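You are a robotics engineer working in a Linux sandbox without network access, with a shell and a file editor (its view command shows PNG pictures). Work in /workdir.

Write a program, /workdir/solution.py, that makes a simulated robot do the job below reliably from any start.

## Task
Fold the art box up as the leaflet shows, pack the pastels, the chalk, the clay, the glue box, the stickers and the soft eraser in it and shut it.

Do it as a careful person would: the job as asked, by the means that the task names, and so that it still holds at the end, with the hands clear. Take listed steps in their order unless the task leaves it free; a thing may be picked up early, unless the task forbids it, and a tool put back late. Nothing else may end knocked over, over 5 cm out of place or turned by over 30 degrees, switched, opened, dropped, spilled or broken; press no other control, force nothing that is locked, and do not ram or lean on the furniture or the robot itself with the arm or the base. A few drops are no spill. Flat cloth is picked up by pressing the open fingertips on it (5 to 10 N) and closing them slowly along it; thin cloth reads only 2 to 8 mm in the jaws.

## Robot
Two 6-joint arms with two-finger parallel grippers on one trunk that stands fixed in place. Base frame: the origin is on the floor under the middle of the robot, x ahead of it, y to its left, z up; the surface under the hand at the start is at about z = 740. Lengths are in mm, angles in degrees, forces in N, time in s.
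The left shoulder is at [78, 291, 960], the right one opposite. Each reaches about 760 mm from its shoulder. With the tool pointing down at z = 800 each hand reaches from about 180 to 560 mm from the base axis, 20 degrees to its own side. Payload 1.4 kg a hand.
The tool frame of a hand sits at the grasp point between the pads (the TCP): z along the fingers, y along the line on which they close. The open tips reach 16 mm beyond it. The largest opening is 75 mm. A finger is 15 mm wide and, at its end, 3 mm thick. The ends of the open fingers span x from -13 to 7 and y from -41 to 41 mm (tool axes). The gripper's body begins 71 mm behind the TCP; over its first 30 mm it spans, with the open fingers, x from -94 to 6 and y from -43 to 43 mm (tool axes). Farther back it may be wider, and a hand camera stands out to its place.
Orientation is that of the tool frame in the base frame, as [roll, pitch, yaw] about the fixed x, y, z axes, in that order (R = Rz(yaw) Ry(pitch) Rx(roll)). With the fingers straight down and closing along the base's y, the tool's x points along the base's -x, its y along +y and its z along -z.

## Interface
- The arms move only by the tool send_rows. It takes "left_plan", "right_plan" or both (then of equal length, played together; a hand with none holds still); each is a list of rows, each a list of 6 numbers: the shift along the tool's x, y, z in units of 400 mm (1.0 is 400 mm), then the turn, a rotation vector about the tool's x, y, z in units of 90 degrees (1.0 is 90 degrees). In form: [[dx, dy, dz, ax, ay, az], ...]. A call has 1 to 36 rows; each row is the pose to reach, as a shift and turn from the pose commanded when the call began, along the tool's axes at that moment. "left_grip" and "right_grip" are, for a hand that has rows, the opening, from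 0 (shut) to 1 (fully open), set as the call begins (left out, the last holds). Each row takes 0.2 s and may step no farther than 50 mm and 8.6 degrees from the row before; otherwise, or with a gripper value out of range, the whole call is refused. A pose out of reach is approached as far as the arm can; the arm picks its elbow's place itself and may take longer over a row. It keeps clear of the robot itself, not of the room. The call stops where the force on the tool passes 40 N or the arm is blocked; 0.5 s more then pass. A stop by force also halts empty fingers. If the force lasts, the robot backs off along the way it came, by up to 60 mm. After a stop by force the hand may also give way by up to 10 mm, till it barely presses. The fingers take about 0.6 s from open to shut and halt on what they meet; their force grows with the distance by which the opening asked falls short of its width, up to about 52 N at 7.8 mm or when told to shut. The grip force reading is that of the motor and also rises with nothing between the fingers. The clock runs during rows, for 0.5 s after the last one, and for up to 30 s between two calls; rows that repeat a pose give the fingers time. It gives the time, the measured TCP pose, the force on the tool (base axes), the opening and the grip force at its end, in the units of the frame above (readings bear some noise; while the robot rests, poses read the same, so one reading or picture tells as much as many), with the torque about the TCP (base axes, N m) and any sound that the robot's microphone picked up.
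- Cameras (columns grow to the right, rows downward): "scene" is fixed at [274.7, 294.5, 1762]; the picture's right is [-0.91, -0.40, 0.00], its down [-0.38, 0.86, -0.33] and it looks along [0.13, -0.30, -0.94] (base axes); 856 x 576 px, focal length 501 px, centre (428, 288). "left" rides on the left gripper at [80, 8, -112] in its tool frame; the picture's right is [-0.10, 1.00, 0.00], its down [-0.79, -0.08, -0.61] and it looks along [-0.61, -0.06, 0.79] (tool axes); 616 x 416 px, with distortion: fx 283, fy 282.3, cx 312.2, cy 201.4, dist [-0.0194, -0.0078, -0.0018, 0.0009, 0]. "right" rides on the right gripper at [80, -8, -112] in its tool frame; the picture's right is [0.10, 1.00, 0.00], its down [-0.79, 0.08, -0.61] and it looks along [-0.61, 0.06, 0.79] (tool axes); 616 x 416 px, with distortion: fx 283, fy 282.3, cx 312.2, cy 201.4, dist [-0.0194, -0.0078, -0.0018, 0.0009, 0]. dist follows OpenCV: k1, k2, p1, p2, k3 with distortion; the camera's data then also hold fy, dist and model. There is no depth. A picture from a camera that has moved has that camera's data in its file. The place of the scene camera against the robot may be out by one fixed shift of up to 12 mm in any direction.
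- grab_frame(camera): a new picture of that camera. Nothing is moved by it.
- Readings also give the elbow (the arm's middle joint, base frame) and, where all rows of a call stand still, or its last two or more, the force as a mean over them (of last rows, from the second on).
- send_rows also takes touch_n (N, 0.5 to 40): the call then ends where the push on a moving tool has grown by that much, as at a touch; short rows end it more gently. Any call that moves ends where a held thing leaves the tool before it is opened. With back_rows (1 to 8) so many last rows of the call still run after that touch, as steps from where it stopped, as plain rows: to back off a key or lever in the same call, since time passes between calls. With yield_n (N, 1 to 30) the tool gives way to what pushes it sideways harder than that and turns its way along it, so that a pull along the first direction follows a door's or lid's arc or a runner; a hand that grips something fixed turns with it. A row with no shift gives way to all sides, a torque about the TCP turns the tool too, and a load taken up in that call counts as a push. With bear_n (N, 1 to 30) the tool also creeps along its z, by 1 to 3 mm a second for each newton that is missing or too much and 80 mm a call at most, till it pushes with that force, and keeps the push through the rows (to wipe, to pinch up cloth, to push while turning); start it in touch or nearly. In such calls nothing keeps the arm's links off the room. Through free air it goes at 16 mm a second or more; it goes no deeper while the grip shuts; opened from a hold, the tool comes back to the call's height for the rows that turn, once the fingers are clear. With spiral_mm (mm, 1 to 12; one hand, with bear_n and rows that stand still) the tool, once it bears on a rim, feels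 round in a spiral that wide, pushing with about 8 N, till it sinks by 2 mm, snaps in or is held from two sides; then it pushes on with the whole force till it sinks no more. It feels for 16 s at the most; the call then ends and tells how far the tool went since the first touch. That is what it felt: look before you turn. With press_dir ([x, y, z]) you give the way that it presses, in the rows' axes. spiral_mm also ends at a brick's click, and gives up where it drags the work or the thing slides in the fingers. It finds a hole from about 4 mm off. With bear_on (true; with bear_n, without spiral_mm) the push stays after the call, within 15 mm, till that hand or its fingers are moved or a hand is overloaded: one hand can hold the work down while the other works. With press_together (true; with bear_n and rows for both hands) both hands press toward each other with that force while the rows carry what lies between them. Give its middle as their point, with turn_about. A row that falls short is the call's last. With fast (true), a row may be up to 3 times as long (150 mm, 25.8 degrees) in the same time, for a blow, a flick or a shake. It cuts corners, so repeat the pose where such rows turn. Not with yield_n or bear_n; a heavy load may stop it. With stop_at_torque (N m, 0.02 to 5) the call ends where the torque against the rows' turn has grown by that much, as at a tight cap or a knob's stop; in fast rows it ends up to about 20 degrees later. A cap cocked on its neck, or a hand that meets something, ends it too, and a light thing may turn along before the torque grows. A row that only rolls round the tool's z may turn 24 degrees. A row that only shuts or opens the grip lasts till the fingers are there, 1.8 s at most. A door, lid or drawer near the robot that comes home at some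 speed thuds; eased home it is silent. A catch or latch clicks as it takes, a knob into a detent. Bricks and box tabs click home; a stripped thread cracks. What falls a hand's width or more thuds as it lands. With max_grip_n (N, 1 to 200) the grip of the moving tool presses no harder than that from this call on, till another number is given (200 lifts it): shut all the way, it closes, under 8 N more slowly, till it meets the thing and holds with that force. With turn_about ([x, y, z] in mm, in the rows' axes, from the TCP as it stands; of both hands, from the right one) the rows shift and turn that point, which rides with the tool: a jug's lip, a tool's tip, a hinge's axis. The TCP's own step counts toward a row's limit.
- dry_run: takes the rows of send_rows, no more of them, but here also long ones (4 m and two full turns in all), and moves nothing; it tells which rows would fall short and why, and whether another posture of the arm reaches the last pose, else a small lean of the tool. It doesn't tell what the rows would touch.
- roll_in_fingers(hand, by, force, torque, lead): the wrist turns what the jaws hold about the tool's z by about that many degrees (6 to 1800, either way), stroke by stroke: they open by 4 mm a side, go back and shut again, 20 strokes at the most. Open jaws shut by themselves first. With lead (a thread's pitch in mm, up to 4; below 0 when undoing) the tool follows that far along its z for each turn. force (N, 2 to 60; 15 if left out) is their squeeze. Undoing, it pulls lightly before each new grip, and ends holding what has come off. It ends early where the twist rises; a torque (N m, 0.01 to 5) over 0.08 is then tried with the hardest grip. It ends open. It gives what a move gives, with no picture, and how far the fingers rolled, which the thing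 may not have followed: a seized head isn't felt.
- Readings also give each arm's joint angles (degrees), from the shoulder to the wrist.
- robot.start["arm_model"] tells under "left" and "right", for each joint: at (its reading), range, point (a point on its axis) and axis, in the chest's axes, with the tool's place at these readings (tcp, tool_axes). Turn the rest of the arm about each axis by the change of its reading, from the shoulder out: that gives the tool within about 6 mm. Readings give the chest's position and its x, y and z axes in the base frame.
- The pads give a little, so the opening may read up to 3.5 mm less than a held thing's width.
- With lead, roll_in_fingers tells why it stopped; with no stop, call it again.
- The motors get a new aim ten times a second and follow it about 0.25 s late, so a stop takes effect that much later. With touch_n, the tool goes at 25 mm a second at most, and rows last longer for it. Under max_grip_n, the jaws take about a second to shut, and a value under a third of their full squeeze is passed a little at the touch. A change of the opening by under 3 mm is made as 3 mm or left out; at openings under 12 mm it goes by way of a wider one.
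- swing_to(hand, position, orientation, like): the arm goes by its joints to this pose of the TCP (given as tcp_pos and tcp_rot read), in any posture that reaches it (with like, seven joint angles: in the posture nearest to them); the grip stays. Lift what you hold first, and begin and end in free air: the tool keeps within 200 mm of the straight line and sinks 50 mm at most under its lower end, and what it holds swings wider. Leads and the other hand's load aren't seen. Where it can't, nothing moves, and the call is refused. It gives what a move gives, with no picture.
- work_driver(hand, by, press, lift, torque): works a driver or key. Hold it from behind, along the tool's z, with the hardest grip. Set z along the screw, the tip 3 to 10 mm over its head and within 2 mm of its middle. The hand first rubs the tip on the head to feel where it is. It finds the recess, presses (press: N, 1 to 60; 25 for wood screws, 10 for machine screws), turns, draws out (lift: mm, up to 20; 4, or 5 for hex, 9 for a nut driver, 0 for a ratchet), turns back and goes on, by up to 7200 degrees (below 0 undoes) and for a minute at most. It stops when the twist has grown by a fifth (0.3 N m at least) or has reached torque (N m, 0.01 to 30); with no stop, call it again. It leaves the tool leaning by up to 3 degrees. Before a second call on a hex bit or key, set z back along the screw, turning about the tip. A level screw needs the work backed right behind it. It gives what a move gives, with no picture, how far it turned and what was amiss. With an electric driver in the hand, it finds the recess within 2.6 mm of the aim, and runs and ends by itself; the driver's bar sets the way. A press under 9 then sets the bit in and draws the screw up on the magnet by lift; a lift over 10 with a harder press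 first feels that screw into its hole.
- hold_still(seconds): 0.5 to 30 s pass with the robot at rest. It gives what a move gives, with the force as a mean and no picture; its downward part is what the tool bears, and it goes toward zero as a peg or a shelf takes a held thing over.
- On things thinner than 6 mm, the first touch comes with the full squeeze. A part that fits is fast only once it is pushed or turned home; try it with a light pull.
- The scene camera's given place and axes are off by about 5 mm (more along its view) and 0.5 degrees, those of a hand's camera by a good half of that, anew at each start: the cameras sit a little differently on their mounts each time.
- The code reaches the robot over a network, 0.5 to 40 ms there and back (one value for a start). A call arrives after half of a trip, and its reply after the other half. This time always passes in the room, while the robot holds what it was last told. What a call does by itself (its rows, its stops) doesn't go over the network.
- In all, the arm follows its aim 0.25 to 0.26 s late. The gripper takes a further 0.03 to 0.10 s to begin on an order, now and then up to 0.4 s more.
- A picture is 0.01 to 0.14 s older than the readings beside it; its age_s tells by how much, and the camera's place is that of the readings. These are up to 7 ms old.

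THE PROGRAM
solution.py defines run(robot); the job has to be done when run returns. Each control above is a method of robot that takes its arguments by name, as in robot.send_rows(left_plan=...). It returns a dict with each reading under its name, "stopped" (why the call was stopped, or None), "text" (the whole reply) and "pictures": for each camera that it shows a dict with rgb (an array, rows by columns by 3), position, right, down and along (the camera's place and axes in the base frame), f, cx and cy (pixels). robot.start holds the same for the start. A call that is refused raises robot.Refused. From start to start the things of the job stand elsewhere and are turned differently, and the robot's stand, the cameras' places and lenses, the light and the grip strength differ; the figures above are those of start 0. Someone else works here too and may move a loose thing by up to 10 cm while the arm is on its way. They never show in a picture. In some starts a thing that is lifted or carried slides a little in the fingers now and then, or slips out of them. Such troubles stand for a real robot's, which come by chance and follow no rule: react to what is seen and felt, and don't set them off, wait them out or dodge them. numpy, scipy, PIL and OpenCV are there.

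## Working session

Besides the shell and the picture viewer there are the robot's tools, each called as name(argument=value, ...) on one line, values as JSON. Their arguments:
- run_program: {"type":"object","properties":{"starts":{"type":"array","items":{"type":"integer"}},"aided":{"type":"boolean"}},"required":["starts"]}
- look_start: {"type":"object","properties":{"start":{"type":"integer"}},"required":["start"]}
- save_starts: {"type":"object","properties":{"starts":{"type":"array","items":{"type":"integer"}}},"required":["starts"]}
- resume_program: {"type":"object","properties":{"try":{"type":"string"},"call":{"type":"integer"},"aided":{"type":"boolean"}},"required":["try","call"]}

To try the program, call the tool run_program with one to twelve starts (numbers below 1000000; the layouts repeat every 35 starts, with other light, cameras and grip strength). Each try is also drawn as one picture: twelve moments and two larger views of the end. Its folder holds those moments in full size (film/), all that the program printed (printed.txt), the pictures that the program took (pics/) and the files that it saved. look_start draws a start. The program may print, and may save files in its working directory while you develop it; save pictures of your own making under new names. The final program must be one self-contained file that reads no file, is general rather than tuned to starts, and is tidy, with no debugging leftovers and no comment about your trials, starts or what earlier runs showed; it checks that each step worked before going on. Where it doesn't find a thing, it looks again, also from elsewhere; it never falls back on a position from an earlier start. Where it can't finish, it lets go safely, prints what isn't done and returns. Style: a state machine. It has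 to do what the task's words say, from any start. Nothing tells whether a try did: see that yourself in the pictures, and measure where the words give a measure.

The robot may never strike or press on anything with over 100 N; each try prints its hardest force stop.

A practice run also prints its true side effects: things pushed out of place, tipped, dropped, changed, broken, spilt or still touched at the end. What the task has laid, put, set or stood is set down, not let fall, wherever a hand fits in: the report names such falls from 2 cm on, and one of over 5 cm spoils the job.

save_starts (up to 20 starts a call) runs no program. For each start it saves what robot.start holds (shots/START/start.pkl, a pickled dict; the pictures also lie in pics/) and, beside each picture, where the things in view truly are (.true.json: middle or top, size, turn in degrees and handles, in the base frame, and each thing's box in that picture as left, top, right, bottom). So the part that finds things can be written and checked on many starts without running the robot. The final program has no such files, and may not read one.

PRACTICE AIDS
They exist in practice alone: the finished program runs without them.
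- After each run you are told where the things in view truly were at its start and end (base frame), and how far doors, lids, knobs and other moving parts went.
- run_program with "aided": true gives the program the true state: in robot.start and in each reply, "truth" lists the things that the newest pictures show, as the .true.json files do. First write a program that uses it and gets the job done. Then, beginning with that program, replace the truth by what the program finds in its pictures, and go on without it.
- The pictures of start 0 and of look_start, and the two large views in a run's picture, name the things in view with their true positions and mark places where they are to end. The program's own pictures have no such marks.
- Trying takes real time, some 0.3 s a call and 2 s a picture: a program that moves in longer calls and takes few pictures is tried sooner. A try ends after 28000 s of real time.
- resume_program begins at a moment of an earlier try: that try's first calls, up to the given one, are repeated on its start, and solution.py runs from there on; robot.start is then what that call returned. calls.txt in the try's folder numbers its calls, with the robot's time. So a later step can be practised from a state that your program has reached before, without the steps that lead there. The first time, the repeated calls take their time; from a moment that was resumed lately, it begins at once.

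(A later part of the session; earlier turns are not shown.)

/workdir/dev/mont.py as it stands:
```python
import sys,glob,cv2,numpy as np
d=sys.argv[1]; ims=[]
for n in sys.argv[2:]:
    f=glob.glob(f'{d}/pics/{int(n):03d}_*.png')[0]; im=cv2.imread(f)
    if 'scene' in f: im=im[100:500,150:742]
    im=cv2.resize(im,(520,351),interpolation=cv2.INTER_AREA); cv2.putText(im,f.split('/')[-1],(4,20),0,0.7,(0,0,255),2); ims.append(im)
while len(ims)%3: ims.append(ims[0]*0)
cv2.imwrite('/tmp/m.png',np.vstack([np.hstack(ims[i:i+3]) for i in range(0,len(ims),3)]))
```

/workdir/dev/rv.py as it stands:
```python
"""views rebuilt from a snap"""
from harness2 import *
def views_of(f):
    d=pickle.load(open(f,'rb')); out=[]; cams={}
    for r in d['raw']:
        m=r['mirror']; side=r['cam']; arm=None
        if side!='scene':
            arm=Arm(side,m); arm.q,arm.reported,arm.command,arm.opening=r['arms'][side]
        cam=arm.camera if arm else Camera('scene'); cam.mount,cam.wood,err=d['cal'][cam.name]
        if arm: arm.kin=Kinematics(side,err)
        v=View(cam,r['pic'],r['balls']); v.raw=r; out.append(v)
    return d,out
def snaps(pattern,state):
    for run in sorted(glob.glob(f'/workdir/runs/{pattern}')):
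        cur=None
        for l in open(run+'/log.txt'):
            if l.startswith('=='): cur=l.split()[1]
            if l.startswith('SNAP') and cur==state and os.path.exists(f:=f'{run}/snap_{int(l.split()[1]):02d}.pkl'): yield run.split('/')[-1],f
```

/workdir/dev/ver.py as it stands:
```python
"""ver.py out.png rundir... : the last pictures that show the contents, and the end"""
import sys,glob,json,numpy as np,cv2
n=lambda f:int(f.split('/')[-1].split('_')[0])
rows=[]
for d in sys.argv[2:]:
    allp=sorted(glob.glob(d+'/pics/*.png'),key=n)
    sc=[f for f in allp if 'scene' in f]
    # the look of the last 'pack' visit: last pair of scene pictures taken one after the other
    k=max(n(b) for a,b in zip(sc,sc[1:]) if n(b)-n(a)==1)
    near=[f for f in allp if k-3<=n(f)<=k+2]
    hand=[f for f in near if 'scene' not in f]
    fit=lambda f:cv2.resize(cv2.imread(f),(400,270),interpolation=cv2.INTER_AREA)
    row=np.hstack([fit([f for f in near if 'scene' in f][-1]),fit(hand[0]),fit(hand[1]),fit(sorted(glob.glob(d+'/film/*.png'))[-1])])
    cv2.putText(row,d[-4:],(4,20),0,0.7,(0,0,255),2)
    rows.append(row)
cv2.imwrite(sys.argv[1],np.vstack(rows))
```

resume_program(try="095_start3018", call=318, aided=true)

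```text
start 3018: the program ran to its end; ended at 567 s after 3 calls; force stops 0; side effects: art box front is still touched; art box inner is still touched; art box flap is still touched; picture: runs/098_start3018/film.png
truly, at the start (base frame, mm): art box middle [410.0, -90.0, 741.0], turned 152.0 degrees; pastels middle [650.0, 228.0, 748.0], turned -2.0 degrees; art box inside top [409.0, -92.0, 743.0], turned 152.0 degrees; chalk middle [373.0, 310.0, 750.0], turned -175.0 degrees; clay middle [471.0, 400.0, 749.0], turned -46.0 degrees; glue box middle [653.0, -434.0, 750.0], turned -18.0 degrees; stickers middle [511.0, -399.0, 750.0], turned -99.0 degrees; soft eraser middle [573.0, -313.0, 748.0], turned -29.0 degrees; art box lid flap middle [258.0, -377.0, 741.0], turned to 0.0 degrees (shut 90.0, open 0.0); art box lid middle [306.0, -286.0, 741.0], turned to 0.0 degrees (shut 90.0, open 0.0); art box left lid wing middle [408.0, -344.0, 741.0], turned to 0.0 degrees (shut 90.0, open 0.0); art box right lid wing middle [201.0, -234.0, 741.0], turned to 0.0 degrees (shut 90.0, open 0.0); art box back wall middle [357.0, -190.0, 741.0], turned to -0.0 degrees (shut 90.0, open 0.0); art box left back ear middle [470.0, -250.0, 741.0], turned to 0.0 degrees (shut 90.0, open 0.0); art box right back ear middle [244.0, -130.0, 741.0], turned to 0.0 degrees (shut 90.0, open 0.0)
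truly, at the end (base frame, mm): art box middle [421.0, 132.0, 761.0], turned -174.0 degrees; pastels middle [650.0, 228.0, 748.0], turned -2.0 degrees; art box inside top [421.0, 131.0, 763.0], turned -174.0 degrees; chalk middle [373.0, 310.0, 750.0], turned -175.0 degrees; clay middle [471.0, 400.0, 749.0], turned -46.0 degrees; glue box middle [653.0, -434.0, 750.0], turned -18.0 degrees; stickers middle [511.0, -399.0, 750.0], turned -99.0 degrees; soft eraser middle [449.0, -481.0, 748.0], turned 0.0 degrees; art box front wall middle [411.0, 223.0, 767.0], turned to 89.6 degrees (shut 90.0, open 0.0); art box inner wall middle [412.0, 216.0, 769.0], turned to 86.9 degrees (shut 90.0, open 0.0); art box wall top middle [411.0, 225.0, 794.0], turned to 93.6 degrees (shut 90.0, open 0.0); art box lid flap middle [454.0, -184.0, 828.0], turned to -0.2 degrees (shut 90.0, open 0.0); art box right side middle [319.0, 128.0, 787.0], turned to 90.2 degrees (shut 90.0, open 0.0); art box right lid wing middle [327.0, -98.0, 808.0], turned to 0.1 degrees (shut 90.0, open 0.0); art box left side middle [521.0, 149.0, 787.0], turned to 89.7 degrees (shut 90.0, open 0.0); art box lid middle [443.0, -83.0, 807.0], turned to -0.6 degrees (shut 90.0, open 0.0)
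truly, parts that move: art box lid flap turns from 90 (shut) to 0 (open) degrees: 0 at the start, -0.2 to 0.1 on the way, -0.2 at the end; art box lid turns from 90 (shut) to 0 (open) degrees: 0 at the start, -0.6 to 0 on the way, -0.6 at the end; art box left lid wing turns from 90 (shut) to 0 (open) degrees: 0 at the start, 0 to 1.4 on the way, 1.4 at the end; art box right lid wing turns from 90 (shut) to 0 (open) degrees: 0 at the start, 0 to 0.1 on the way, 0.1 at the end; art box back wall turns from 90 (shut) to 0 (open) degrees: -0 at the start, -0.4 to 2.9 on the way, 0 at the end; art box left back ear turns from 90 (shut) to 0 (open) degrees: 0 at the start, -76.1 to 172 on the way, 90.4 at the end; art box right back ear turns from 90 (shut) to 0 (open) degrees: 0 at the start, -78.7 to 172 on the way, 90.3 at the end; art box right front ear turns from 90 (shut) to 0 (open) degrees: -0 at the start, -78.8 to 144.8 on the way, 89.6 at the end
left_tcp_pos: [407.7, 225.0, 775.9]
left_tcp_rot: [-171.4, -5.1, -173.8]
left_wrist_force: [0.4, 0.0, 0.2]
left_mean force: [0.82, -0.25, 0.41]
left_grip_width: 8.5
left_grasp_force: 59.3
right_tcp_pos: [395.7, -211.3, 830.7]
right_tcp_rot: [98.7, 5.4, 146.7]
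right_wrist_force: [-0.4, -0.1, -0.8]
right_mean force: [0.34, 0.2, -1.22]
right_grip_width: 2.0
right_grasp_force: 59.3
```

resume_program(try="095_start3018", call=319, aided=true)

```text
start 3018: the program ran to its end; ended at 571 s after 3 calls; force stops 0; side effects: art box front is still touched; art box inner is still touched; art box flap is still touched; picture: runs/099_start3018/film.png
truly, at the start (base frame, mm): art box middle [410.0, -90.0, 741.0], turned 152.0 degrees; pastels middle [650.0, 228.0, 748.0], turned -2.0 degrees; art box inside top [409.0, -92.0, 743.0], turned 152.0 degrees; chalk middle [373.0, 310.0, 750.0], turned -175.0 degrees; clay middle [471.0, 400.0, 749.0], turned -46.0 degrees; glue box middle [653.0, -434.0, 750.0], turned -18.0 degrees; stickers middle [511.0, -399.0, 750.0], turned -99.0 degrees; soft eraser middle [573.0, -313.0, 748.0], turned -29.0 degrees; art box lid flap middle [258.0, -377.0, 741.0], turned to 0.0 degrees (shut 90.0, open 0.0); art box lid middle [306.0, -286.0, 741.0], turned to 0.0 degrees (shut 90.0, open 0.0); art box left lid wing middle [408.0, -344.0, 741.0], turned to 0.0 degrees (shut 90.0, open 0.0); art box right lid wing middle [201.0, -234.0, 741.0], turned to 0.0 degrees (shut 90.0, open 0.0); art box back wall middle [357.0, -190.0, 741.0], turned to -0.0 degrees (shut 90.0, open 0.0); art box left back ear middle [470.0, -250.0, 741.0], turned to 0.0 degrees (shut 90.0, open 0.0); art box right back ear middle [244.0, -130.0, 741.0], turned to 0.0 degrees (shut 90.0, open 0.0)
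truly, at the end (base frame, mm): art box middle [422.0, 136.0, 742.0], turned -174.0 degrees; pastels middle [650.0, 228.0, 748.0], turned -2.0 degrees; art box inside top [422.0, 134.0, 744.0], turned -174.0 degrees; chalk middle [373.0, 310.0, 750.0], turned -175.0 degrees; clay middle [471.0, 400.0, 749.0], turned -46.0 degrees; glue box middle [653.0, -434.0, 750.0], turned -18.0 degrees; stickers middle [511.0, -399.0, 750.0], turned -99.0 degrees; soft eraser middle [449.0, -481.0, 748.0], turned 0.0 degrees; art box front wall middle [412.0, 222.0, 768.0], turned to 90.2 degrees (shut 90.0, open 0.0); art box inner wall middle [413.0, 215.0, 768.0], turned to 86.7 degrees (shut 90.0, open 0.0); art box wall top middle [412.0, 218.0, 794.0], turned to 93.8 degrees (shut 90.0, open 0.0); art box lid flap middle [432.0, 48.0, 981.0], turned to 0.7 degrees (shut 90.0, open 0.0); art box right side middle [321.0, 124.0, 769.0], turned to 90.2 degrees (shut 90.0, open 0.0); art box right lid wing middle [315.0, 31.0, 881.0], turned to 0.1 degrees (shut 90.0, open 0.0); art box left side middle [523.0, 147.0, 769.0], turned to 89.7 degrees (shut 90.0, open 0.0); art box lid middle [432.0, 44.0, 877.0], turned to 11.3 degrees (shut 90.0, open 0.0)
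truly, parts that move: art box lid flap turns from 90 (shut) to 0 (open) degrees: 0 at the start, -0.2 to 0.7 on the way, 0.7 at the end; art box lid turns from 90 (shut) to 0 (open) degrees: 0 at the start, -0.6 to 11.3 on the way, 11.3 at the end; art box left lid wing turns from 90 (shut) to 0 (open) degrees: 0 at the start, 0 to 0 on the way, 0 at the end; art box right lid wing turns from 90 (shut) to 0 (open) degrees: 0 at the start, 0 to 0.1 on the way, 0.1 at the end; art box back wall turns from 90 (shut) to 0 (open) degrees: -0 at the start, -0 to -0 on the way, -0 at the end; art box left back ear turns from 90 (shut) to 0 (open) degrees: 0 at the start, 0 to 0 on the way, 0 at the end; art box right back ear turns from 90 (shut) to 0 (open) degrees: 0 at the start, 0 to 0 on the way, 0 at the end; art box front wall turns from 90 (shut) to 0 (open) degrees: 89.6 at the start, 89.6 to 90.2 on the way, 90.2 at the end
left_tcp_pos: [409.5, 222.7, 779.2]
left_tcp_rot: [174.6, -4.1, -173.8]
left_wrist_force: [-0.9, 1.6, 0.8]
left_grip_width: 8.5
left_grasp_force: 59.1
right_tcp_pos: [372.2, 40.9, 1003.3]
right_tcp_rot: [-177.4, 39.4, -172.8]
right_wrist_force: [-0.5, -2.1, -0.8]
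right_grip_width: 2.0
right_grasp_force: 59.2
```

```bash
cd /workdir; cat src/f_body.py
```

```text
# ---------------------------------------------------------------- moving the arms

class Trouble(Exception):
    """A step cannot be done as things stand."""


class NoWay(Trouble):
    """An arm cannot get where it should; it has run into nothing."""


class Step(namedtuple('Step', 'pose force point', defaults=((0, 0, 0), TIP))):
    """A pose of the tool, and the force with which a point of the tool is to push there."""

    def moved(self, T):
        return Step(T @ self.pose, T[:3, :3] @ np.asarray(self.force, float), self.point)


def steps(path, T=np.eye(4)):
    """A pose, a step or a list of them as a list of steps, moved by T."""
    path = path if isinstance(path, list) else [path]
    return [(step if isinstance(step, Step) else Step(step)).moved(T) for step in path]


class Arm:
    """An arm's readings, and its kinematics both as read (plain) and as calibrated (kin)."""
    adrift = True  # whether the commanded pose is known only roughly
    holding = False  # whether the jaws are shut on something
    load = None  # the thing that it carries

    def __init__(self, side, mirror=1):
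        self.side, self.mirror = side, mirror
        self.plain, self.kin = Kinematics(side), Kinematics(side, 0 * ARM_DOUBT)
        self.name = side if mirror == 1 else {'left': 'right', 'right': 'left'}[side]
        self.camera = Camera(self.name, self)
        self.command = self.goal = None

    def read(self, reply):
        self.q = np.array(reply[self.name + '_joint angles'], float)[JOINTS]
        turn = Rotation.from_euler('xyz', reply[self.name + '_tcp_rot'], degrees=True).as_matrix()
        self.reported = self.reflect(pose(reply[self.name + '_tcp_pos'], turn))
        self.force = np.multiply(reply[self.name + '_wrist_force'], [1, self.mirror, 1])
        self.opening = reply[self.name + '_grip_width']
        if self.command is None:
            self.command = self.goal = self.reported

    def reflect(self, T):
        """Turns a pose as the robot has it into the one that the program has, or back."""
        return T * np.outer([1, self.mirror, 1, 1], [1, self.mirror, 1, 1])

    @property
    def pose(self):
        """Where the tool really is."""
        return self.kin.forward(self.q) @ inv(self.plain.forward(self.q)) @ self.reported

    def solve(self, poses):
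        return self.kin.inverse(poses)

    def trunk_room(self, q):
        centres, radii = self.kin.balls(q, self.opening)
        return clear_of_trunk(centres[..., :-1, :], radii[:-1]).min(-1)

    def posture(self, T):
        """The joint angles for a pose that the arm is about to go to."""
        q, slack = self.solve(T)
        if slack < -2 or self.trunk_room(q) < min(self.trunk_room(self.q) - 1, 0):
            raise NoWay(f'a pose is out of reach of the {self.name} arm')
        return q

    def pushing(self, q, force, point=TIP):
        """The joint angles to command: beyond the wanted ones by as much as the soft joints give under a force."""
        T, points, axes = self.kin.chain(q)
        levers = (T[..., :3, :3] @ np.asarray(point, float) + T[..., :3, 3])[..., None, :] - points
        torques = np.cross(axes, levers / 1000) @ np.asarray(force, float)
        return q + np.degrees(torques / STIFFNESS) + torques * FLEX

    def command_for(self, step):
        return self.plain.forward(self.pushing(self.posture(step.pose), step.force, step.point))


class Body:
    """Both arms, and what they have to keep clear of.

    With mirror = -1 the program sees the robot and the room with left and right swapped.
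    """

    def __init__(self, robot):
        self.robot, self.reply = robot, robot.start
        self.reset(1)

    def reset(self, mirror):
        self.left, self.right, self.scene = Arm('left', mirror), Arm('right', mirror), Camera('scene')
        self.mirror, self.box, self.blocks, self.heard = mirror, None, {}, ''
        self.note(self.reply)

    def note(self, reply):
        self.reply = {name: value for name, value in reply.items() if name != 'pictures'}
        for arm in (self.left, self.right):
            arm.read(reply)
        self.heard += ' '.join(line for line in reply.get('text', '').split('\n') if line.startswith('heard'))
        return reply

    def other(self, arm):
        return self.right if arm is self.left else self.left

    def see(self, camera):
        balls = [arm.kin.balls(arm.q, arm.opening) for arm in (self.left, self.right)]
        picture = self.robot.grab_frame(camera=camera.name)['pictures'][camera.name]
        return View(camera, picture if self.mirror == 1 else reflected(picture), [np.concatenate(part) for part in zip(*balls)])

    def anchor(self, arm, command=None):
        """Commands a pose outright, so that rows count from a known one. The pose must be in free air."""
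        command = arm.command if command is None else command
        T = arm.reflect(command)
        turn = Rotation.from_matrix(T[:3, :3]).as_euler('xyz', degrees=True)
        self.note(self.robot.swing_to(hand=arm.name, position=T[:3, 3].tolist(), orientation=turn.tolist()))
        arm.command, arm.adrift = command, False

    def room(self, arm, q, opening, box=None, other=None, touching=(), skip=()):
        """The least room round the arm in each posture.

        The fingers may meet the panels in touching, and with the floor the table; what is in skip does not count.
        """
        centres, radii = arm.kin.balls(q, opening)
        hand = slice(FINGER_BALLS, len(radii) - 12)
        own = np.linalg.norm(centres[..., hand, None, :] - centres[..., None, -3:, :], axis=-1) - radii[hand, None] - radii[-3:] - 5
        centres, radii = centres[..., :-1, :], radii[:-1]
        if arm.load is not None:
            T = arm.kin.forward(q) @ arm.load.pose
            length, width, height = arm.load.size
            spots = np.array([(x * (length - height) / 2, y * (width - height) / 2, 0)
                              for x in (-1, -0.33, 0.33, 1) for y in (-1, 1)])
            held = spots @ np.swapaxes(T[..., :3, :3], -1, -2) + T[..., None, :3, 3]
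            centres, radii = np.concatenate([centres, held], -2), np.r_[radii, np.full(len(spots), height * 0.6)]
        room = clear_of_trunk(centres, radii + 12)
        if 'partner' not in skip:
            partner = self.other(arm)
            others, other_radii = partner.kin.balls(partner.q if other is None else other, partner.opening)
            squares = (centres ** 2).sum(-1)[..., None] + (others ** 2).sum(-1) - 2 * centres @ others.T
            room = np.minimum(room, (np.sqrt(np.maximum(squares, 0)) - 1.25 * other_radii).min(-1) - 1.25 * radii - 4)
        for name, block in self.blocks.items():
            if name not in skip:
                room = np.minimum(room, block.room(centres, radii))
        if (box or self.box) is not None:
            room = np.minimum(room, (box or self.box).room(centres, radii, skip, touching))
        height = (centres[..., 2] - radii - TABLE)[..., FINGER_BALLS * ('floor' in touching):]
        return np.min([room.min(-1), height.min(-1), own.min((-1, -2))], 0)

    def margin(self, arm, poses, opening, box=None, other=None, touching=PANELS, skip=()):
        """For each pose the least of the joints' slack and the room round the arm; below 0 it will not do."""
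        q, margin = arm.solve(np.asarray(poses))
        reached = margin > 0
        if reached.any():
            room = self.room(arm, q[reached], np.broadcast_to(opening, margin.shape)[reached], box, other, touching, skip)
            margin[reached] = np.minimum(margin[reached], room)
        return margin

    def route(self, arm, goal, opening, skip=0):
        """Postures that lead to the goal through free air, and how well they keep clear; skip rules out the first."""
        first, last = arm.plain.inverse(arm.command)[0], arm.posture(goal)
        levers = np.array([8, 8, 6, 4, 3.5, 2.5])  # about how many mm the hand moves for a degree of each joint
        ends = self.room(arm, np.array([first, last]), opening)
        random, count = np.random.default_rng(skip), 160
        spread = np.linspace(0.2, 1, count)[:, None]

        def raised(q, level):
            moves = random.uniform([0, 0, -60], [130, 80, 130], (count, 3)) * spread ** 0.5
            moves[:5] = np.outer(level, [1, 0, 0])
            T = arm.kin.forward(q)
            inward = unit((arm.kin.base - T[:3, 3]) * [1, 1, 0])
            lifted, slack = arm.solve(np.array([up(pose(max(pull, 0) * inward) @ T @ pose([0, 0, -back]), height) for height, back, pull in moves]))
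            return np.where(slack[:, None] > 0, lifted, q)

        starts, stops = raised(first, np.arange(5) * 40), raised(last, np.arange(5) * 40)
        middles = (starts + stops) / 2
        middles[5:] += (spread * random.normal([-4, -5, 0, 0, 0, 0], [18, 14, 18, 20, 20, 20], (count, 6)))[5:]
        routes = np.stack(np.broadcast_arrays(first, starts, np.clip(middles, *(LIMITS + [3, -3]).T), stops, last), 1)
        costs = np.linalg.norm(np.diff(routes, axis=1) * levers, axis=-1).sum(1)
        if arm.load is not None:  # what slips out is to fall a short way, and onto the table
            points = arm.kin.forward(routes)[..., :3, 3]
            costs += 4 * points[..., 2].max(1) + 4 * np.maximum(70 - self.blocks['table'].depth(points), 0).max(1)
        best = None
        for stops in routes[np.argsort(costs)[skip:]]:
            way = np.vstack([np.linspace(a, b, int(np.linalg.norm((a - b) * levers) / 25) + 2)[1:]
                             for a, b in zip(stops, stops[1:]) if np.abs(a - b).max() > 0.01] or [last])
            wanted = np.minimum(ends[0] + 0.1 * np.linalg.norm((way - first) * levers, axis=1),
                                ends[1] + 0.1 * np.linalg.norm((way - last) * levers, axis=1))
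            spare = (self.room(arm, way, opening) - np.minimum(wanted - 3, 20)).min()
            if best is None or spare > best[1]:
                best = way, spare
            if spare >= 0:
                break
        return best

    def travel(self, arm, goal, opening=None):
        """Goes to a pose through free air."""
        for skip in (0, 10, 30):
            way, spare = self.route(arm, goal, max(arm.opening, opening or 0), skip)
            if spare < -22:
                raise NoWay(f'there is no free way for the {arm.name} arm')
            arm.goal, commands = goal, list(arm.plain.forward(way[(len(way) - 1) % 2::2]))
            try:
                self.play({arm: commands}, {} if opening is None else {arm: opening}, 49 if arm.load is None else 26, 8.4)
            except NoWay:
                continue
            if arm.adrift or (gap(arm.command, arm.reported) > [20, 8]).any():
                self.anchor(arm)
            return
        raise NoWay(f'the {arm.name} arm does not get where it should')

    def go(self, paths, openings=(), **options):
        """Moves one arm or both along straight lines through their steps."""
        paths = {arm: steps(path) for arm, path in paths.items()}
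        commands = {arm: [arm.command_for(step) for step in path] for arm, path in paths.items()}
        for arm, path in paths.items():
            arm.goal = path[-1].pose
        self.play(commands, dict(openings), **options)

    def grip(self, arm, opening, wait=3, **options):
        self.play({arm: [arm.command]}, {arm: opening}, wait=wait, **options)

    def play(self, commands, openings, stride=25, turn=8, wait=0, **options):
        """Sends the commanded poses as rows; wait rows more repeat the last."""
        rows = {arm: [arm.command] for arm in commands}
        for k in range(max(map(len, commands.values()))):
            legs = {arm: (rows[arm][-1], path[min(k, len(path) - 1)]) for arm, path in commands.items()}
            count = max(1, math.ceil(max((gap(*leg) / [stride, turn]).max() for leg in legs.values())))
            for arm, leg in legs.items():
                rows[arm] += [blend(*leg, (i + 1) / count) for i in range(count)]
        rows = {arm: path[1:] + path[-1:] * wait for arm, path in rows.items()}
        while any(rows.values()):
            call, done = dict(options), 36
            for arm, path in rows.items():
                shifts = [arm.reflect(inv(arm.command) @ row) for row in path[:done]]
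                call[arm.name + '_plan'] = [np.r_[T[:3, 3] / 400, logr(T[:3, :3]) / (np.pi / 2)].tolist() for T in shifts]
                if arm in openings:
                    call[arm.name + '_grip'] = float(np.clip(openings[arm] / OPEN, 0, 1))
                arm.holding = openings.get(arm, 0) == 0 and (arm.holding or openings.get(arm) == 0) and arm.opening > 0.7
            reply = self.note(self.robot.send_rows(**call))
            stop = reply['stopped'] or ''
            short = re.search(r'out of reach.*\(row (\d+):.*short by ([\d.]+) mm and ([\d.]+)', reply['text'])
            for arm, path in rows.items():
                if stop:
                    arm.command = arm.reported
                elif short:
                    before, row = ([arm.command] + path)[:int(short[1]) + 1][-2:]
                    arm.command = blend(row, before, min((np.float32(short.groups()[1:]) / (gap(before, row) + 1)).max(), 1))
                else:
                    arm.command = path[:done][-1]
                arm.adrift |= bool(stop or short)
            if 'left the tool' in stop and not any(arm.holding and arm.name in stop for arm in rows):
                done = int(re.search(r'row (\d+)', stop + ' row 1')[1])  # the fingers only lost touch with something
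                return self.play({arm: path[min(done, len(path) - 1):] for arm, path in rows.items()}, openings, stride, turn, **options)
            if stop or short:
                raise Trouble(f'an arm was {stop}') if stop else NoWay('a move fell short')
            rows = {arm: path[done:] for arm, path in rows.items()}
```

```bash
cd /workdir; tail -45 runs/095_start3018/calls.txt | awk '{printf "%s %s %s | ", $1,$2,substr($4,1,4)}'; python3 dev/mont.py runs/095_start3018 442 448 453 645 646 647 658 659 660 663 671 675
```

```text
609 1021.6 send | 610 1023.1 send | 611 1025.1 send | 612 1026.9 send | 613 1026.9 grab | 614 1027.0 grab | 615 1027.3 grab | 616 1027.4 grab | 617 1027.4 grab | 618 1028.9 send | 619 1030.5 send | 620 1032.1 send | 621 1036.9 send | 622 1038.1 send | 623 1045.8 send | 624 1048.3 send | 625 1049.9 send | 626 1053.0 send | 627 1056.4 send | 628 1056.4 grab | 629 1056.5 grab | 630 1056.5 grab | 631 1059.1 send | 632 1062.4 send | 633 1062.5 grab | 634 1062.5 grab | 635 1062.6 grab | 636 1066.1 send | 637 1072.0 send | 638 1077.4 send | 639 1078.7 send | 640 1080.2 send | 641 1080.2 grab | 642 1080.3 grab | 643 1080.3 grab | 644 1081.7 send | 645 1081.7 grab | 646 1081.8 grab | 647 1081.8 grab | 648 1083.1 send | 649 1083.1 grab | 650 1083.2 grab | 651 1083.2 grab | 652 1086.1 send | 653 1088.4 send | 
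```

View /tmp/m.png

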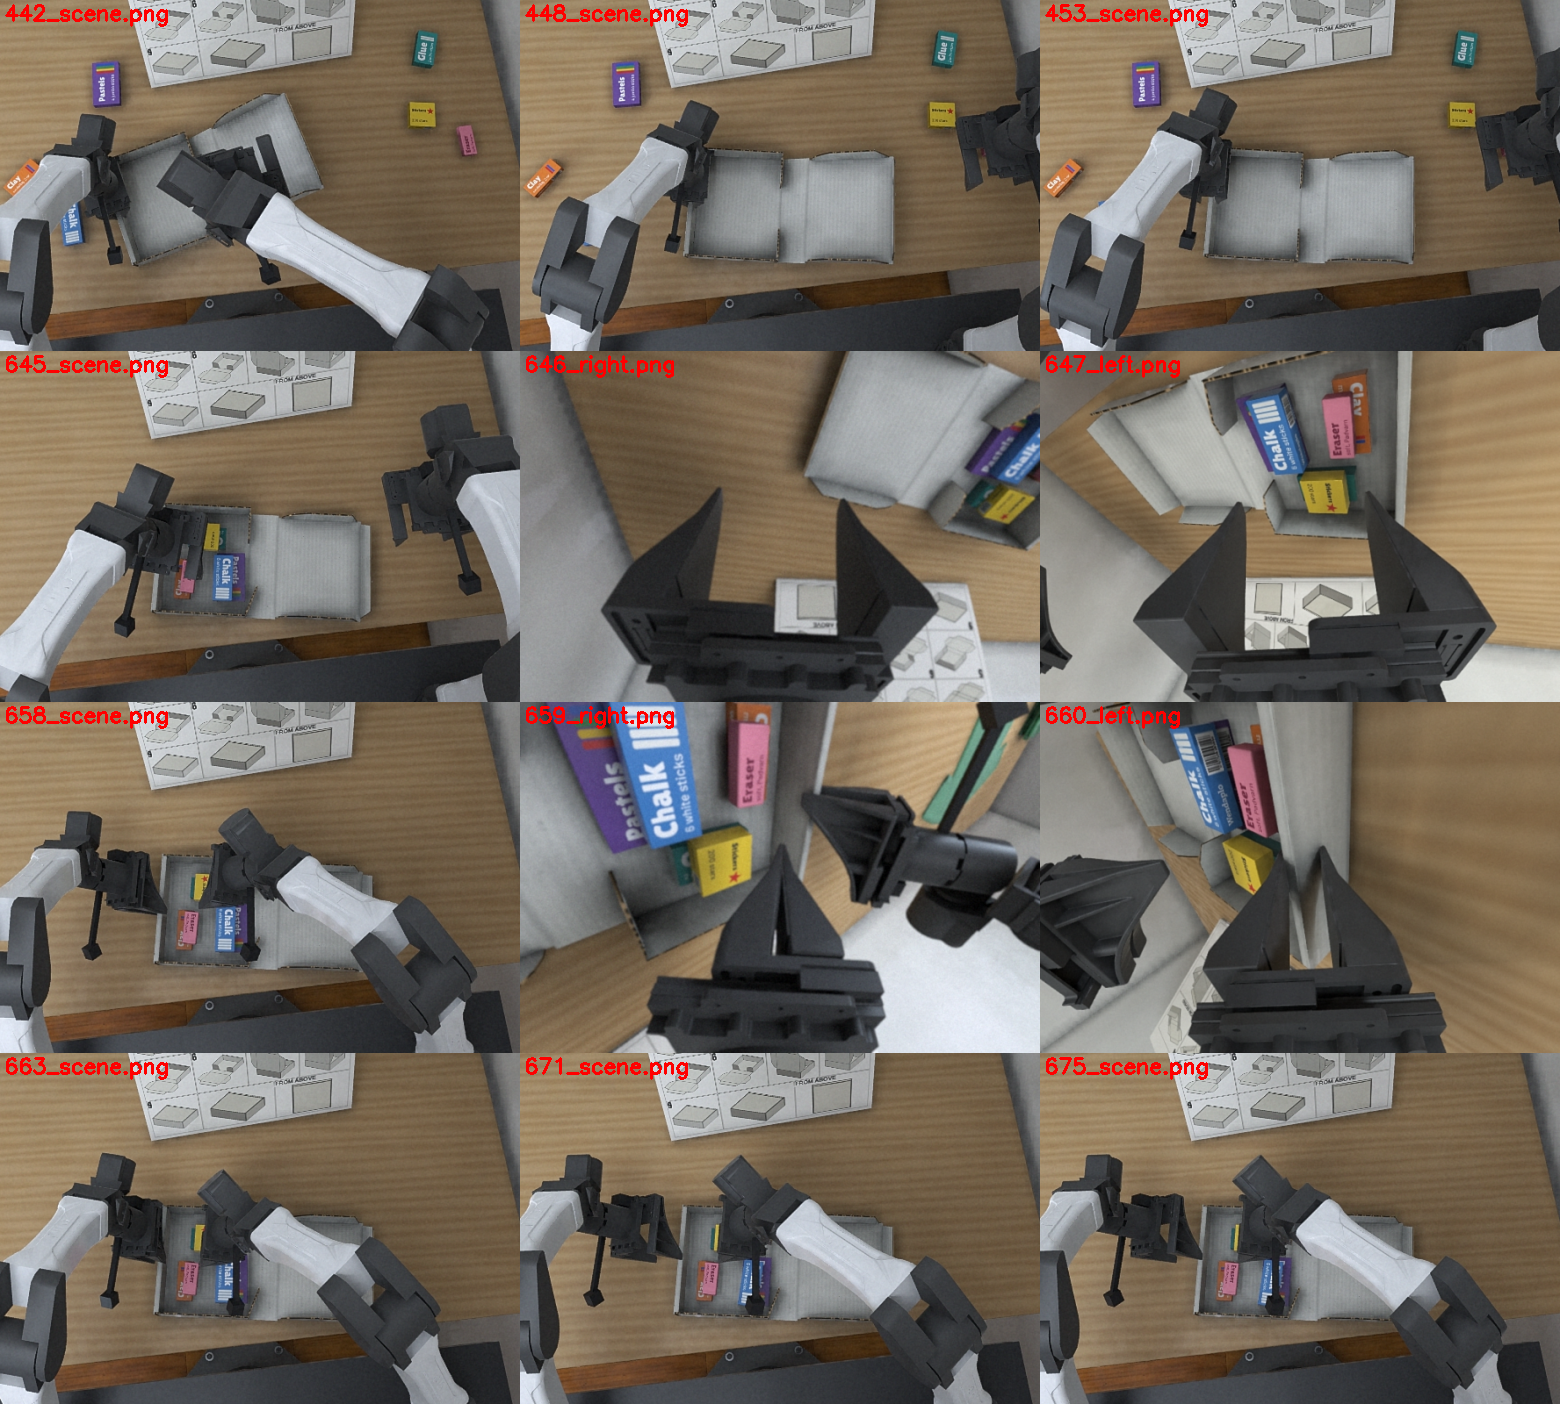

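resume_program(try="095_start3018", call=622, aided=true)

```text
start 3018: the program ran to its end; ended at 1041 s after 3 calls; force stops 0; side effects: art box front is still touched; art box inner is still touched; picture: runs/100_start3018/film.png
truly, at the start (base frame, mm): art box middle [410.0, -90.0, 741.0], turned 152.0 degrees; pastels middle [650.0, 228.0, 748.0], turned -2.0 degrees; art box inside top [409.0, -92.0, 743.0], turned 152.0 degrees; chalk middle [373.0, 310.0, 750.0], turned -175.0 degrees; clay middle [471.0, 400.0, 749.0], turned -46.0 degrees; glue box middle [653.0, -434.0, 750.0], turned -18.0 degrees; stickers middle [511.0, -399.0, 750.0], turned -99.0 degrees; soft eraser middle [573.0, -313.0, 748.0], turned -29.0 degrees; art box lid flap middle [258.0, -377.0, 741.0], turned to 0.0 degrees (shut 90.0, open 0.0); art box lid middle [306.0, -286.0, 741.0], turned to 0.0 degrees (shut 90.0, open 0.0); art box left lid wing middle [408.0, -344.0, 741.0], turned to 0.0 degrees (shut 90.0, open 0.0); art box right lid wing middle [201.0, -234.0, 741.0], turned to 0.0 degrees (shut 90.0, open 0.0); art box back wall middle [357.0, -190.0, 741.0], turned to -0.0 degrees (shut 90.0, open 0.0); art box left back ear middle [470.0, -250.0, 741.0], turned to 0.0 degrees (shut 90.0, open 0.0); art box right back ear middle [244.0, -130.0, 741.0], turned to 0.0 degrees (shut 90.0, open 0.0)
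truly, at the end (base frame, mm): art box middle [374.0, 46.0, 741.0], turned 171.0 degrees; pastels middle [331.0, 21.0, 751.0], turned 171.0 degrees; art box inside top [373.0, 45.0, 743.0], turned 171.0 degrees; chalk middle [335.0, 62.0, 761.0], turned 169.0 degrees; clay middle [344.0, 89.0, 752.0], turned -9.0 degrees; glue box middle [420.0, 36.0, 753.0], turned 80.0 degrees; stickers middle [417.0, 36.0, 773.0], turned -10.0 degrees; soft eraser middle [346.0, 86.0, 769.0], turned 168.0 degrees; art box inner wall middle [386.0, 125.0, 768.0], turned to 90.8 degrees (shut 90.0, open 0.0); art box front wall middle [387.0, 132.0, 768.0], turned to 89.8 degrees (shut 90.0, open 0.0); art box wall top middle [387.0, 128.0, 795.0], turned to 89.7 degrees (shut 90.0, open 0.0); art box lid flap middle [327.0, -243.0, 825.0], turned to 76.3 degrees (shut 90.0, open 0.0); art box lid middle [339.0, -167.0, 780.0], turned to -0.8 degrees (shut 90.0, open 0.0); art box right lid wing middle [244.0, -149.0, 801.0], turned to 91.3 degrees (shut 90.0, open 0.0); art box right side middle [273.0, 62.0, 768.0], turned to 89.7 degrees (shut 90.0, open 0.0); art box left lid wing middle [436.0, -180.0, 801.0], turned to 88.2 degrees (shut 90.0, open 0.0)
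truly, parts that move: art box lid flap turns from 90 (shut) to 0 (open) degrees: 0 at the start, 0 to 149.1 on the way, 76.3 at the end; art box lid turns from 90 (shut) to 0 (open) degrees: 0 at the start, -1.7 to 5.9 on the way, -0.8 at the end; art box left lid wing turns from 90 (shut) to 0 (open) degrees: 0 at the start, -0.4 to 150.1 on the way, 88.2 at the end; art box right lid wing turns from 90 (shut) to 0 (open) degrees: 0 at the start, 0 to 155.1 on the way, 91.3 at the end; art box back wall turns from 90 (shut) to 0 (open) degrees: -0 at the start, -0 to 27.8 on the way, 14.8 at the end; art box left back ear turns from 90 (shut) to 0 (open) degrees: 0 at the start, 0 to 90.3 on the way, 89.9 at the end; art box right back ear turns from 90 (shut) to 0 (open) degrees: 0 at the start, 0 to 90.2 on the way, 80.9 at the end; art box front wall turns from 90 (shut) to 0 (open) degrees: 89.6 at the start, 89.5 to 90 on the way, 89.8 at the end
left_tcp_pos: [379.0, 140.8, 776.4]
left_tcp_rot: [175.2, -4.3, 171.0]
left_wrist_force: [-0.4, -0.2, 0.1]
left_grip_width: 8.5
left_grasp_force: 59.1
right_tcp_pos: [320.2, -240.5, 795.6]
right_tcp_rot: [119.9, -1.7, 170.2]
right_wrist_force: [0.3, -0.2, 0.5]
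right_grip_width: 0.0
right_grasp_force: 0.1
```

```bash
cd /workdir; python3 dev/ver.py /tmp/v.png runs/095_start3012 runs/095_start3013 runs/095_start3014 runs/095_start3015; python3 dev/ver.py /tmp/v2.png runs/095_start3016 runs/095_start3017 runs/095_start3019 runs/095_start3020; python3 dev/ver.py /tmp/v3.png runs/095_start3021 runs/095_start3022 runs/095_start3023; cat dev/q37.py; for f in $(grep -l "== lower_lid" runs/0[6-9]*/log.txt); do echo -n "$f "; grep -E "SNAP.*back" $f | grep -oE " back=[0-9/?-]+" | tr -d '\n'; echo; done | tail -40
```

```text
from rv import *
def one(f):
    d,V=views_of(f); box,a,k=d['before']
    doubt=a[0] if a else ON_TABLE
    box=box.but(on_table(*box.floor[:2,3],yaw_of(box.floor)))
    t0=time.process_time(); b=track(box,V,k,doubt).box
    T={NAME[t['name']]:t['now'] for v in V for t in v.raw['truth'] if 'now' in t}
    print(f[14:],{n:(round(b.angles[n]),round(d['box'].angles[n]),T.get(n)) for n in k},round(time.process_time()-t0,1))
import sys
for f in sys.argv[1:]: one(f)
runs/075_start2126/log.txt  back=0 back=0 back=-2 back=27? back=26 back=27? back=26 back=27? back=26 back=27? back=26 back=27? back=26 back=29? back=21? back=91 back=86
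runs/075_start2129/log.txt  back=-0 back=-0? back=-3? back=27? back=26 back=27? back=26 back=27? back=26? back=27? back=26? back=28? back=26? back=23? back=22? back=92 back=88
runs/075_start2130/log.txt  back=0 back=0 back=-3 back=28? back=26 back=28? back=27 back=28? back=28? back=27 back=28? back=27 back=25? back=24? back=93/90 back=93/89 back=86
runs/075_start2131/log.txt  back=1 back=1? back=-2? back=27? back=26 back=27? back=26? back=28? back=26 back=28? back=27? back=25 back=23 back=23? back=92 back=93/90 back=87
runs/075_start2132/log.txt  back=0 back=0 back=-3? back=27? back=26 back=28? back=26 back=27? back=27 back=27? back=27? back=26 back=24? back=23 back=92 back=88
runs/075_start2133/log.txt  back=0 back=1? back=-2 back=28? back=26 back=28? back=26 back=28? back=27 back=27? back=26 back=28? back=26 back=24? back=23? back=91 back=85/88
runs/078_start2206/log.txt  back=0 back=0? back=-4? back=27 back=26 back=28? back=27 back=27? back=27? back=26? back=28? back=26 back=24? back=24? back=93 back=93/90 back=87
runs/078_start2209/log.txt  back=-2 back=0 back=-2 back=27 back=26 back=28? back=27 back=27? back=26 back=26? back=25 back=24? back=24 back=21? back=92 back=93/90 back=87
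runs/078_start2210/log.txt  back=-0 back=0? back=-3? back=28? back=27 back=28? back=27? back=28? back=27? back=28? back=27 back=27? back=27 back=23? back=22? back=89 back=93/88 back=90
runs/078_start2212/log.txt  back=-2 back=0 back=-3 back=28? back=26 back=28? back=26 back=27? back=27? back=26? back=27? back=26 back=21? back=22 back=92 back=93/90 back=89
runs/078_start2214/log.txt  back=0 back=1 back=-2 back=27? back=25 back=27? back=26 back=25? back=27? back=26 back=27? back=26? back=24? back=23? back=93 back=93/89 back=87
runs/078_start2216/log.txt  back=0 back=0 back=-2? back=28 back=27? back=26 back=27? back=26 back=27? back=26 back=22? back=22? back=92 back=91/88
runs/078_start2221/log.txt  back=0 back=0 back=-3 back=28? back=26 back=28? back=26 back=27? back=26 back=27? back=26 back=27? back=26 back=24? back=23 back=91 back=85
runs/078_start2224/log.txt  back=0 back=0 back=-2 back=28? back=26 back=28? back=27 back=27? back=27? back=28? back=27 back=27? back=27 back=23? back=23? back=92 back=93/90 back=89
runs/078_start2226/log.txt  back=0 back=1 back=-2? back=27? back=26 back=27? back=26 back=27? back=26? back=27? back=27? back=26 back=22 back=23 back=91 back=88
runs/078_start2244/log.txt  back=-1 back=-0 back=-2 back=27? back=26 back=27? back=26 back=27? back=26 back=27? back=26 back=22? back=23 back=22? back=94/90 back=94/90 back=91/88
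runs/078_start2247/log.txt  back=-1 back=-0 back=-2 back=26? back=25 back=26? back=26 back=26? back=27? back=26 back=27? back=25 back=22? back=22 back=19 back=92 back=91/88
runs/079_start2215/log.txt  back=23? back=91 back=86
runs/080_start2221/log.txt  back=92 back=90/88
runs/081_start2310/log.txt  back=0 back=0 back=-3? back=27 back=26 back=27? back=27 back=26? back=26 back=26? back=25 back=23? back=23 back=90 back=87
runs/081_start2312/log.txt  back=0 back=0 back=-2 back=28? back=26 back=28? back=27 back=27? back=27? back=27 back=28? back=26 back=22? back=22 back=91 back=86
runs/081_start2316/log.txt  back=0 back=0 back=-3 back=27? back=26 back=27? back=26 back=26? back=27? back=27 back=27? back=26 back=21? back=22 back=92 back=93/90 back=92/88
runs/081_start2318/log.txt  back=0 back=0 back=-3 back=27? back=26 back=28? back=27 back=25? back=28? back=26 back=28? back=26 back=24? back=23 back=22? back=22 back=22? back=91 back=87
runs/081_start2322/log.txt  back=0 back=0 back=-3 back=27? back=26 back=27? back=26 back=27? back=27? back=26? back=27? back=26 back=25? back=24? back=90 back=90
runs/081_start2324/log.txt  back=0 back=0 back=0 back=-3? back=27? back=26 back=27? back=26 back=27? back=27? back=27 back=26? back=25 back=23? back=23? back=91 back=86
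runs/081_start2325/log.txt  back=0 back=0 back=-3 back=27? back=26 back=28? back=26 back=27? back=25? back=27? back=27 back=27? back=26 back=23? back=22 back=91 back=89
runs/081_start2334/log.txt  back=0 back=0? back=-3? back=27? back=26 back=28? back=26 back=26? back=27? back=26? back=29? back=26 back=23? back=25? back=89 back=87
runs/081_start2344/log.txt  back=0 back=0 back=-3 back=28? back=28? back=27 back=26? back=28? back=27? back=28? back=27 back=24? back=24? back=90 back=86
runs/087_start2418/log.txt  back=-0 back=-2 back=28? back=27 back=28? back=28 back=28? back=27 back=28? back=28? back=27 back=22? back=22? back=89 back=87
runs/087_start2428/log.txt  back=0 back=0? back=-3? back=27? back=26 back=27? back=25? back=26? back=26? back=27? back=26? back=25 back=27? back=26? back=91 back=87
runs/087_start2432/log.txt  back=0 back=0 back=-3 back=28? back=26 back=28? back=27 back=28? back=27 back=27? back=27 back=27? back=26 back=23? back=22 back=90 back=87
runs/087_start2433/log.txt  back=0 back=0 back=-3 back=27? back=26 back=27? back=26 back=26? back=27? back=26 back=27? back=26 back=24? back=23 back=91 back=88
runs/087_start2435/log.txt  back=0 back=1? back=-2 back=27? back=26 back=27? back=26 back=28? back=26 back=28? back=27? back=26 back=23? back=22? back=91 back=89
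runs/087_start2437/log.txt  back=0 back=0? back=-3? back=28? back=26 back=27? back=25? back=27? back=26 back=27? back=28? back=26 back=24? back=23? back=91 back=85/88
runs/087_start2438/log.txt  back=0 back=1 back=-2 back=28? back=26 back=27? back=26 back=28? back=27 back=27? back=26 back=27? back=26 back=22? back=22 back=89 back=85
runs/087_start2442/log.txt  back=0 back=1 back=-3 back=27? back=26 back=28? back=26? back=27? back=28? back=27? back=28? back=26 back=23 back=22 back=92 back=87
runs/087_start2443/log.txt  back=0 back=0 back=-3 back=28? back=27 back=28? back=27 back=26? back=28? back=26? back=29? back=27 back=25? back=24 back=91 back=84/88
runs/087_start2444/log.txt  back=0 back=0 back=0 back=-4 back=27? back=25 back=26? back=26 back=26? back=25 back=26? back=26 back=22? back=22? back=91 back=87
runs/087_start2445/log.txt  back=-0 back=-0 back=-3 back=27? back=26 back=27? back=26 back=27? back=26 back=27? back=26 back=23 back=23 back=91 back=88
runs/087_start2448/log.txt  back=0 back=0 back=-3 back=27? back=26 back=27? back=25 back=27? back=25? back=27? back=26? back=27? back=26 back=23? back=23? back=90 back=88
```

View /tmp/v.png

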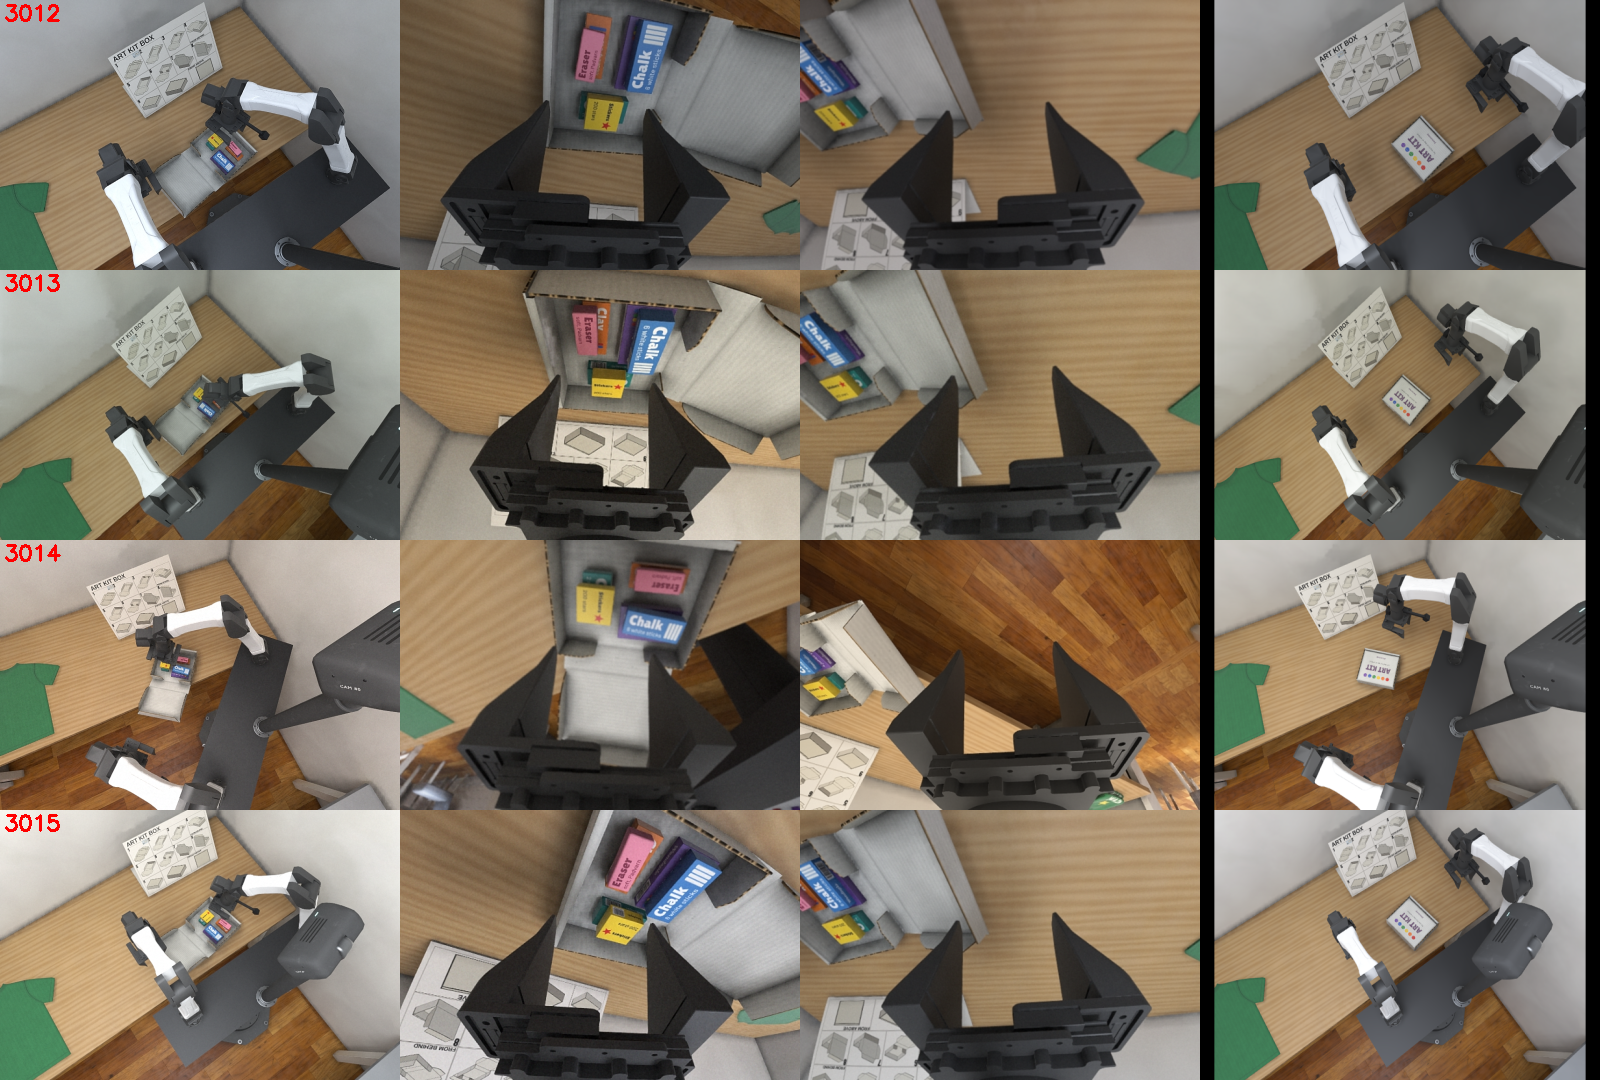

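resume_program(try="095_start3018", call=623, aided=true)

```text
start 3018: the program ran to its end; ended at 1049 s after 3 calls; force stops 0; side effects: art box front is still touched; art box inner is still touched; art box lid is still touched; picture: runs/101_start3018/film.png
truly, at the start (base frame, mm): art box middle [410.0, -90.0, 741.0], turned 152.0 degrees; pastels middle [650.0, 228.0, 748.0], turned -2.0 degrees; art box inside top [409.0, -92.0, 743.0], turned 152.0 degrees; chalk middle [373.0, 310.0, 750.0], turned -175.0 degrees; clay middle [471.0, 400.0, 749.0], turned -46.0 degrees; glue box middle [653.0, -434.0, 750.0], turned -18.0 degrees; stickers middle [511.0, -399.0, 750.0], turned -99.0 degrees; soft eraser middle [573.0, -313.0, 748.0], turned -29.0 degrees; art box lid flap middle [258.0, -377.0, 741.0], turned to 0.0 degrees (shut 90.0, open 0.0); art box lid middle [306.0, -286.0, 741.0], turned to 0.0 degrees (shut 90.0, open 0.0); art box left lid wing middle [408.0, -344.0, 741.0], turned to 0.0 degrees (shut 90.0, open 0.0); art box right lid wing middle [201.0, -234.0, 741.0], turned to 0.0 degrees (shut 90.0, open 0.0); art box back wall middle [357.0, -190.0, 741.0], turned to -0.0 degrees (shut 90.0, open 0.0); art box left back ear middle [470.0, -250.0, 741.0], turned to 0.0 degrees (shut 90.0, open 0.0); art box right back ear middle [244.0, -130.0, 741.0], turned to 0.0 degrees (shut 90.0, open 0.0)
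truly, at the end (base frame, mm): art box middle [374.0, 46.0, 741.0], turned 171.0 degrees; pastels middle [331.0, 21.0, 751.0], turned 171.0 degrees; art box inside top [373.0, 45.0, 743.0], turned 171.0 degrees; chalk middle [336.0, 62.0, 761.0], turned 169.0 degrees; clay middle [344.0, 89.0, 752.0], turned -9.0 degrees; glue box middle [420.0, 36.0, 753.0], turned 80.0 degrees; stickers middle [417.0, 37.0, 773.0], turned -9.0 degrees; soft eraser middle [346.0, 86.0, 769.0], turned 168.0 degrees; art box inner wall middle [386.0, 126.0, 768.0], turned to 90.8 degrees (shut 90.0, open 0.0); art box front wall middle [387.0, 132.0, 768.0], turned to 89.7 degrees (shut 90.0, open 0.0); art box lid middle [362.0, -24.0, 875.0], turned to 10.2 degrees (shut 90.0, open 0.0); art box wall top middle [387.0, 129.0, 795.0], turned to 89.7 degrees (shut 90.0, open 0.0); art box right lid wing middle [270.0, 12.0, 874.0], turned to 91.3 degrees (shut 90.0, open 0.0); art box lid flap middle [368.0, 13.0, 956.0], turned to 76.2 degrees (shut 90.0, open 0.0); art box back wall middle [360.0, -39.0, 768.0], turned to 90.5 degrees (shut 90.0, open 0.0); art box left lid wing middle [462.0, -19.0, 874.0], turned to 88.2 degrees (shut 90.0, open 0.0)
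truly, parts that move: art box lid flap turns from 90 (shut) to 0 (open) degrees: 0 at the start, 0 to 76.3 on the way, 76.2 at the end; art box lid turns from 90 (shut) to 0 (open) degrees: 0 at the start, -0.8 to 10.2 on the way, 10.2 at the end; art box left lid wing turns from 90 (shut) to 0 (open) degrees: 0 at the start, 0 to 88.2 on the way, 88.2 at the end; art box right lid wing turns from 90 (shut) to 0 (open) degrees: 0 at the start, 0 to 91.3 on the way, 91.3 at the end; art box back wall turns from 90 (shut) to 0 (open) degrees: -0 at the start, -0 to 90.5 on the way, 90.5 at the end; art box left back ear turns from 90 (shut) to 0 (open) degrees: 0 at the start, 0 to 0 on the way, 0 at the end; art box right back ear turns from 90 (shut) to 0 (open) degrees: 0 at the start, 0 to 0 on the way, 0 at the end; art box inner wall turns from 90 (shut) to 0 (open) degrees: 90.8 at the start, 90.8 to 90.8 on the way, 90.8 at the end
left_tcp_pos: [379.0, 140.9, 776.4]
left_tcp_rot: [175.1, -4.3, 171.0]
left_wrist_force: [-0.6, 0.5, 0.2]
left_mean force: [-0.11, 0.38, 0.27]
left_grip_width: 8.5
left_grasp_force: 59.3
right_tcp_pos: [352.2, -39.1, 873.8]
right_tcp_rot: [124.6, -1.7, 170.6]
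right_wrist_force: [-1.2, -2.0, 0.6]
right_mean force: [-0.7, -2.01, 0.45]
right_grip_width: 0.0
right_grasp_force: 0.1
```

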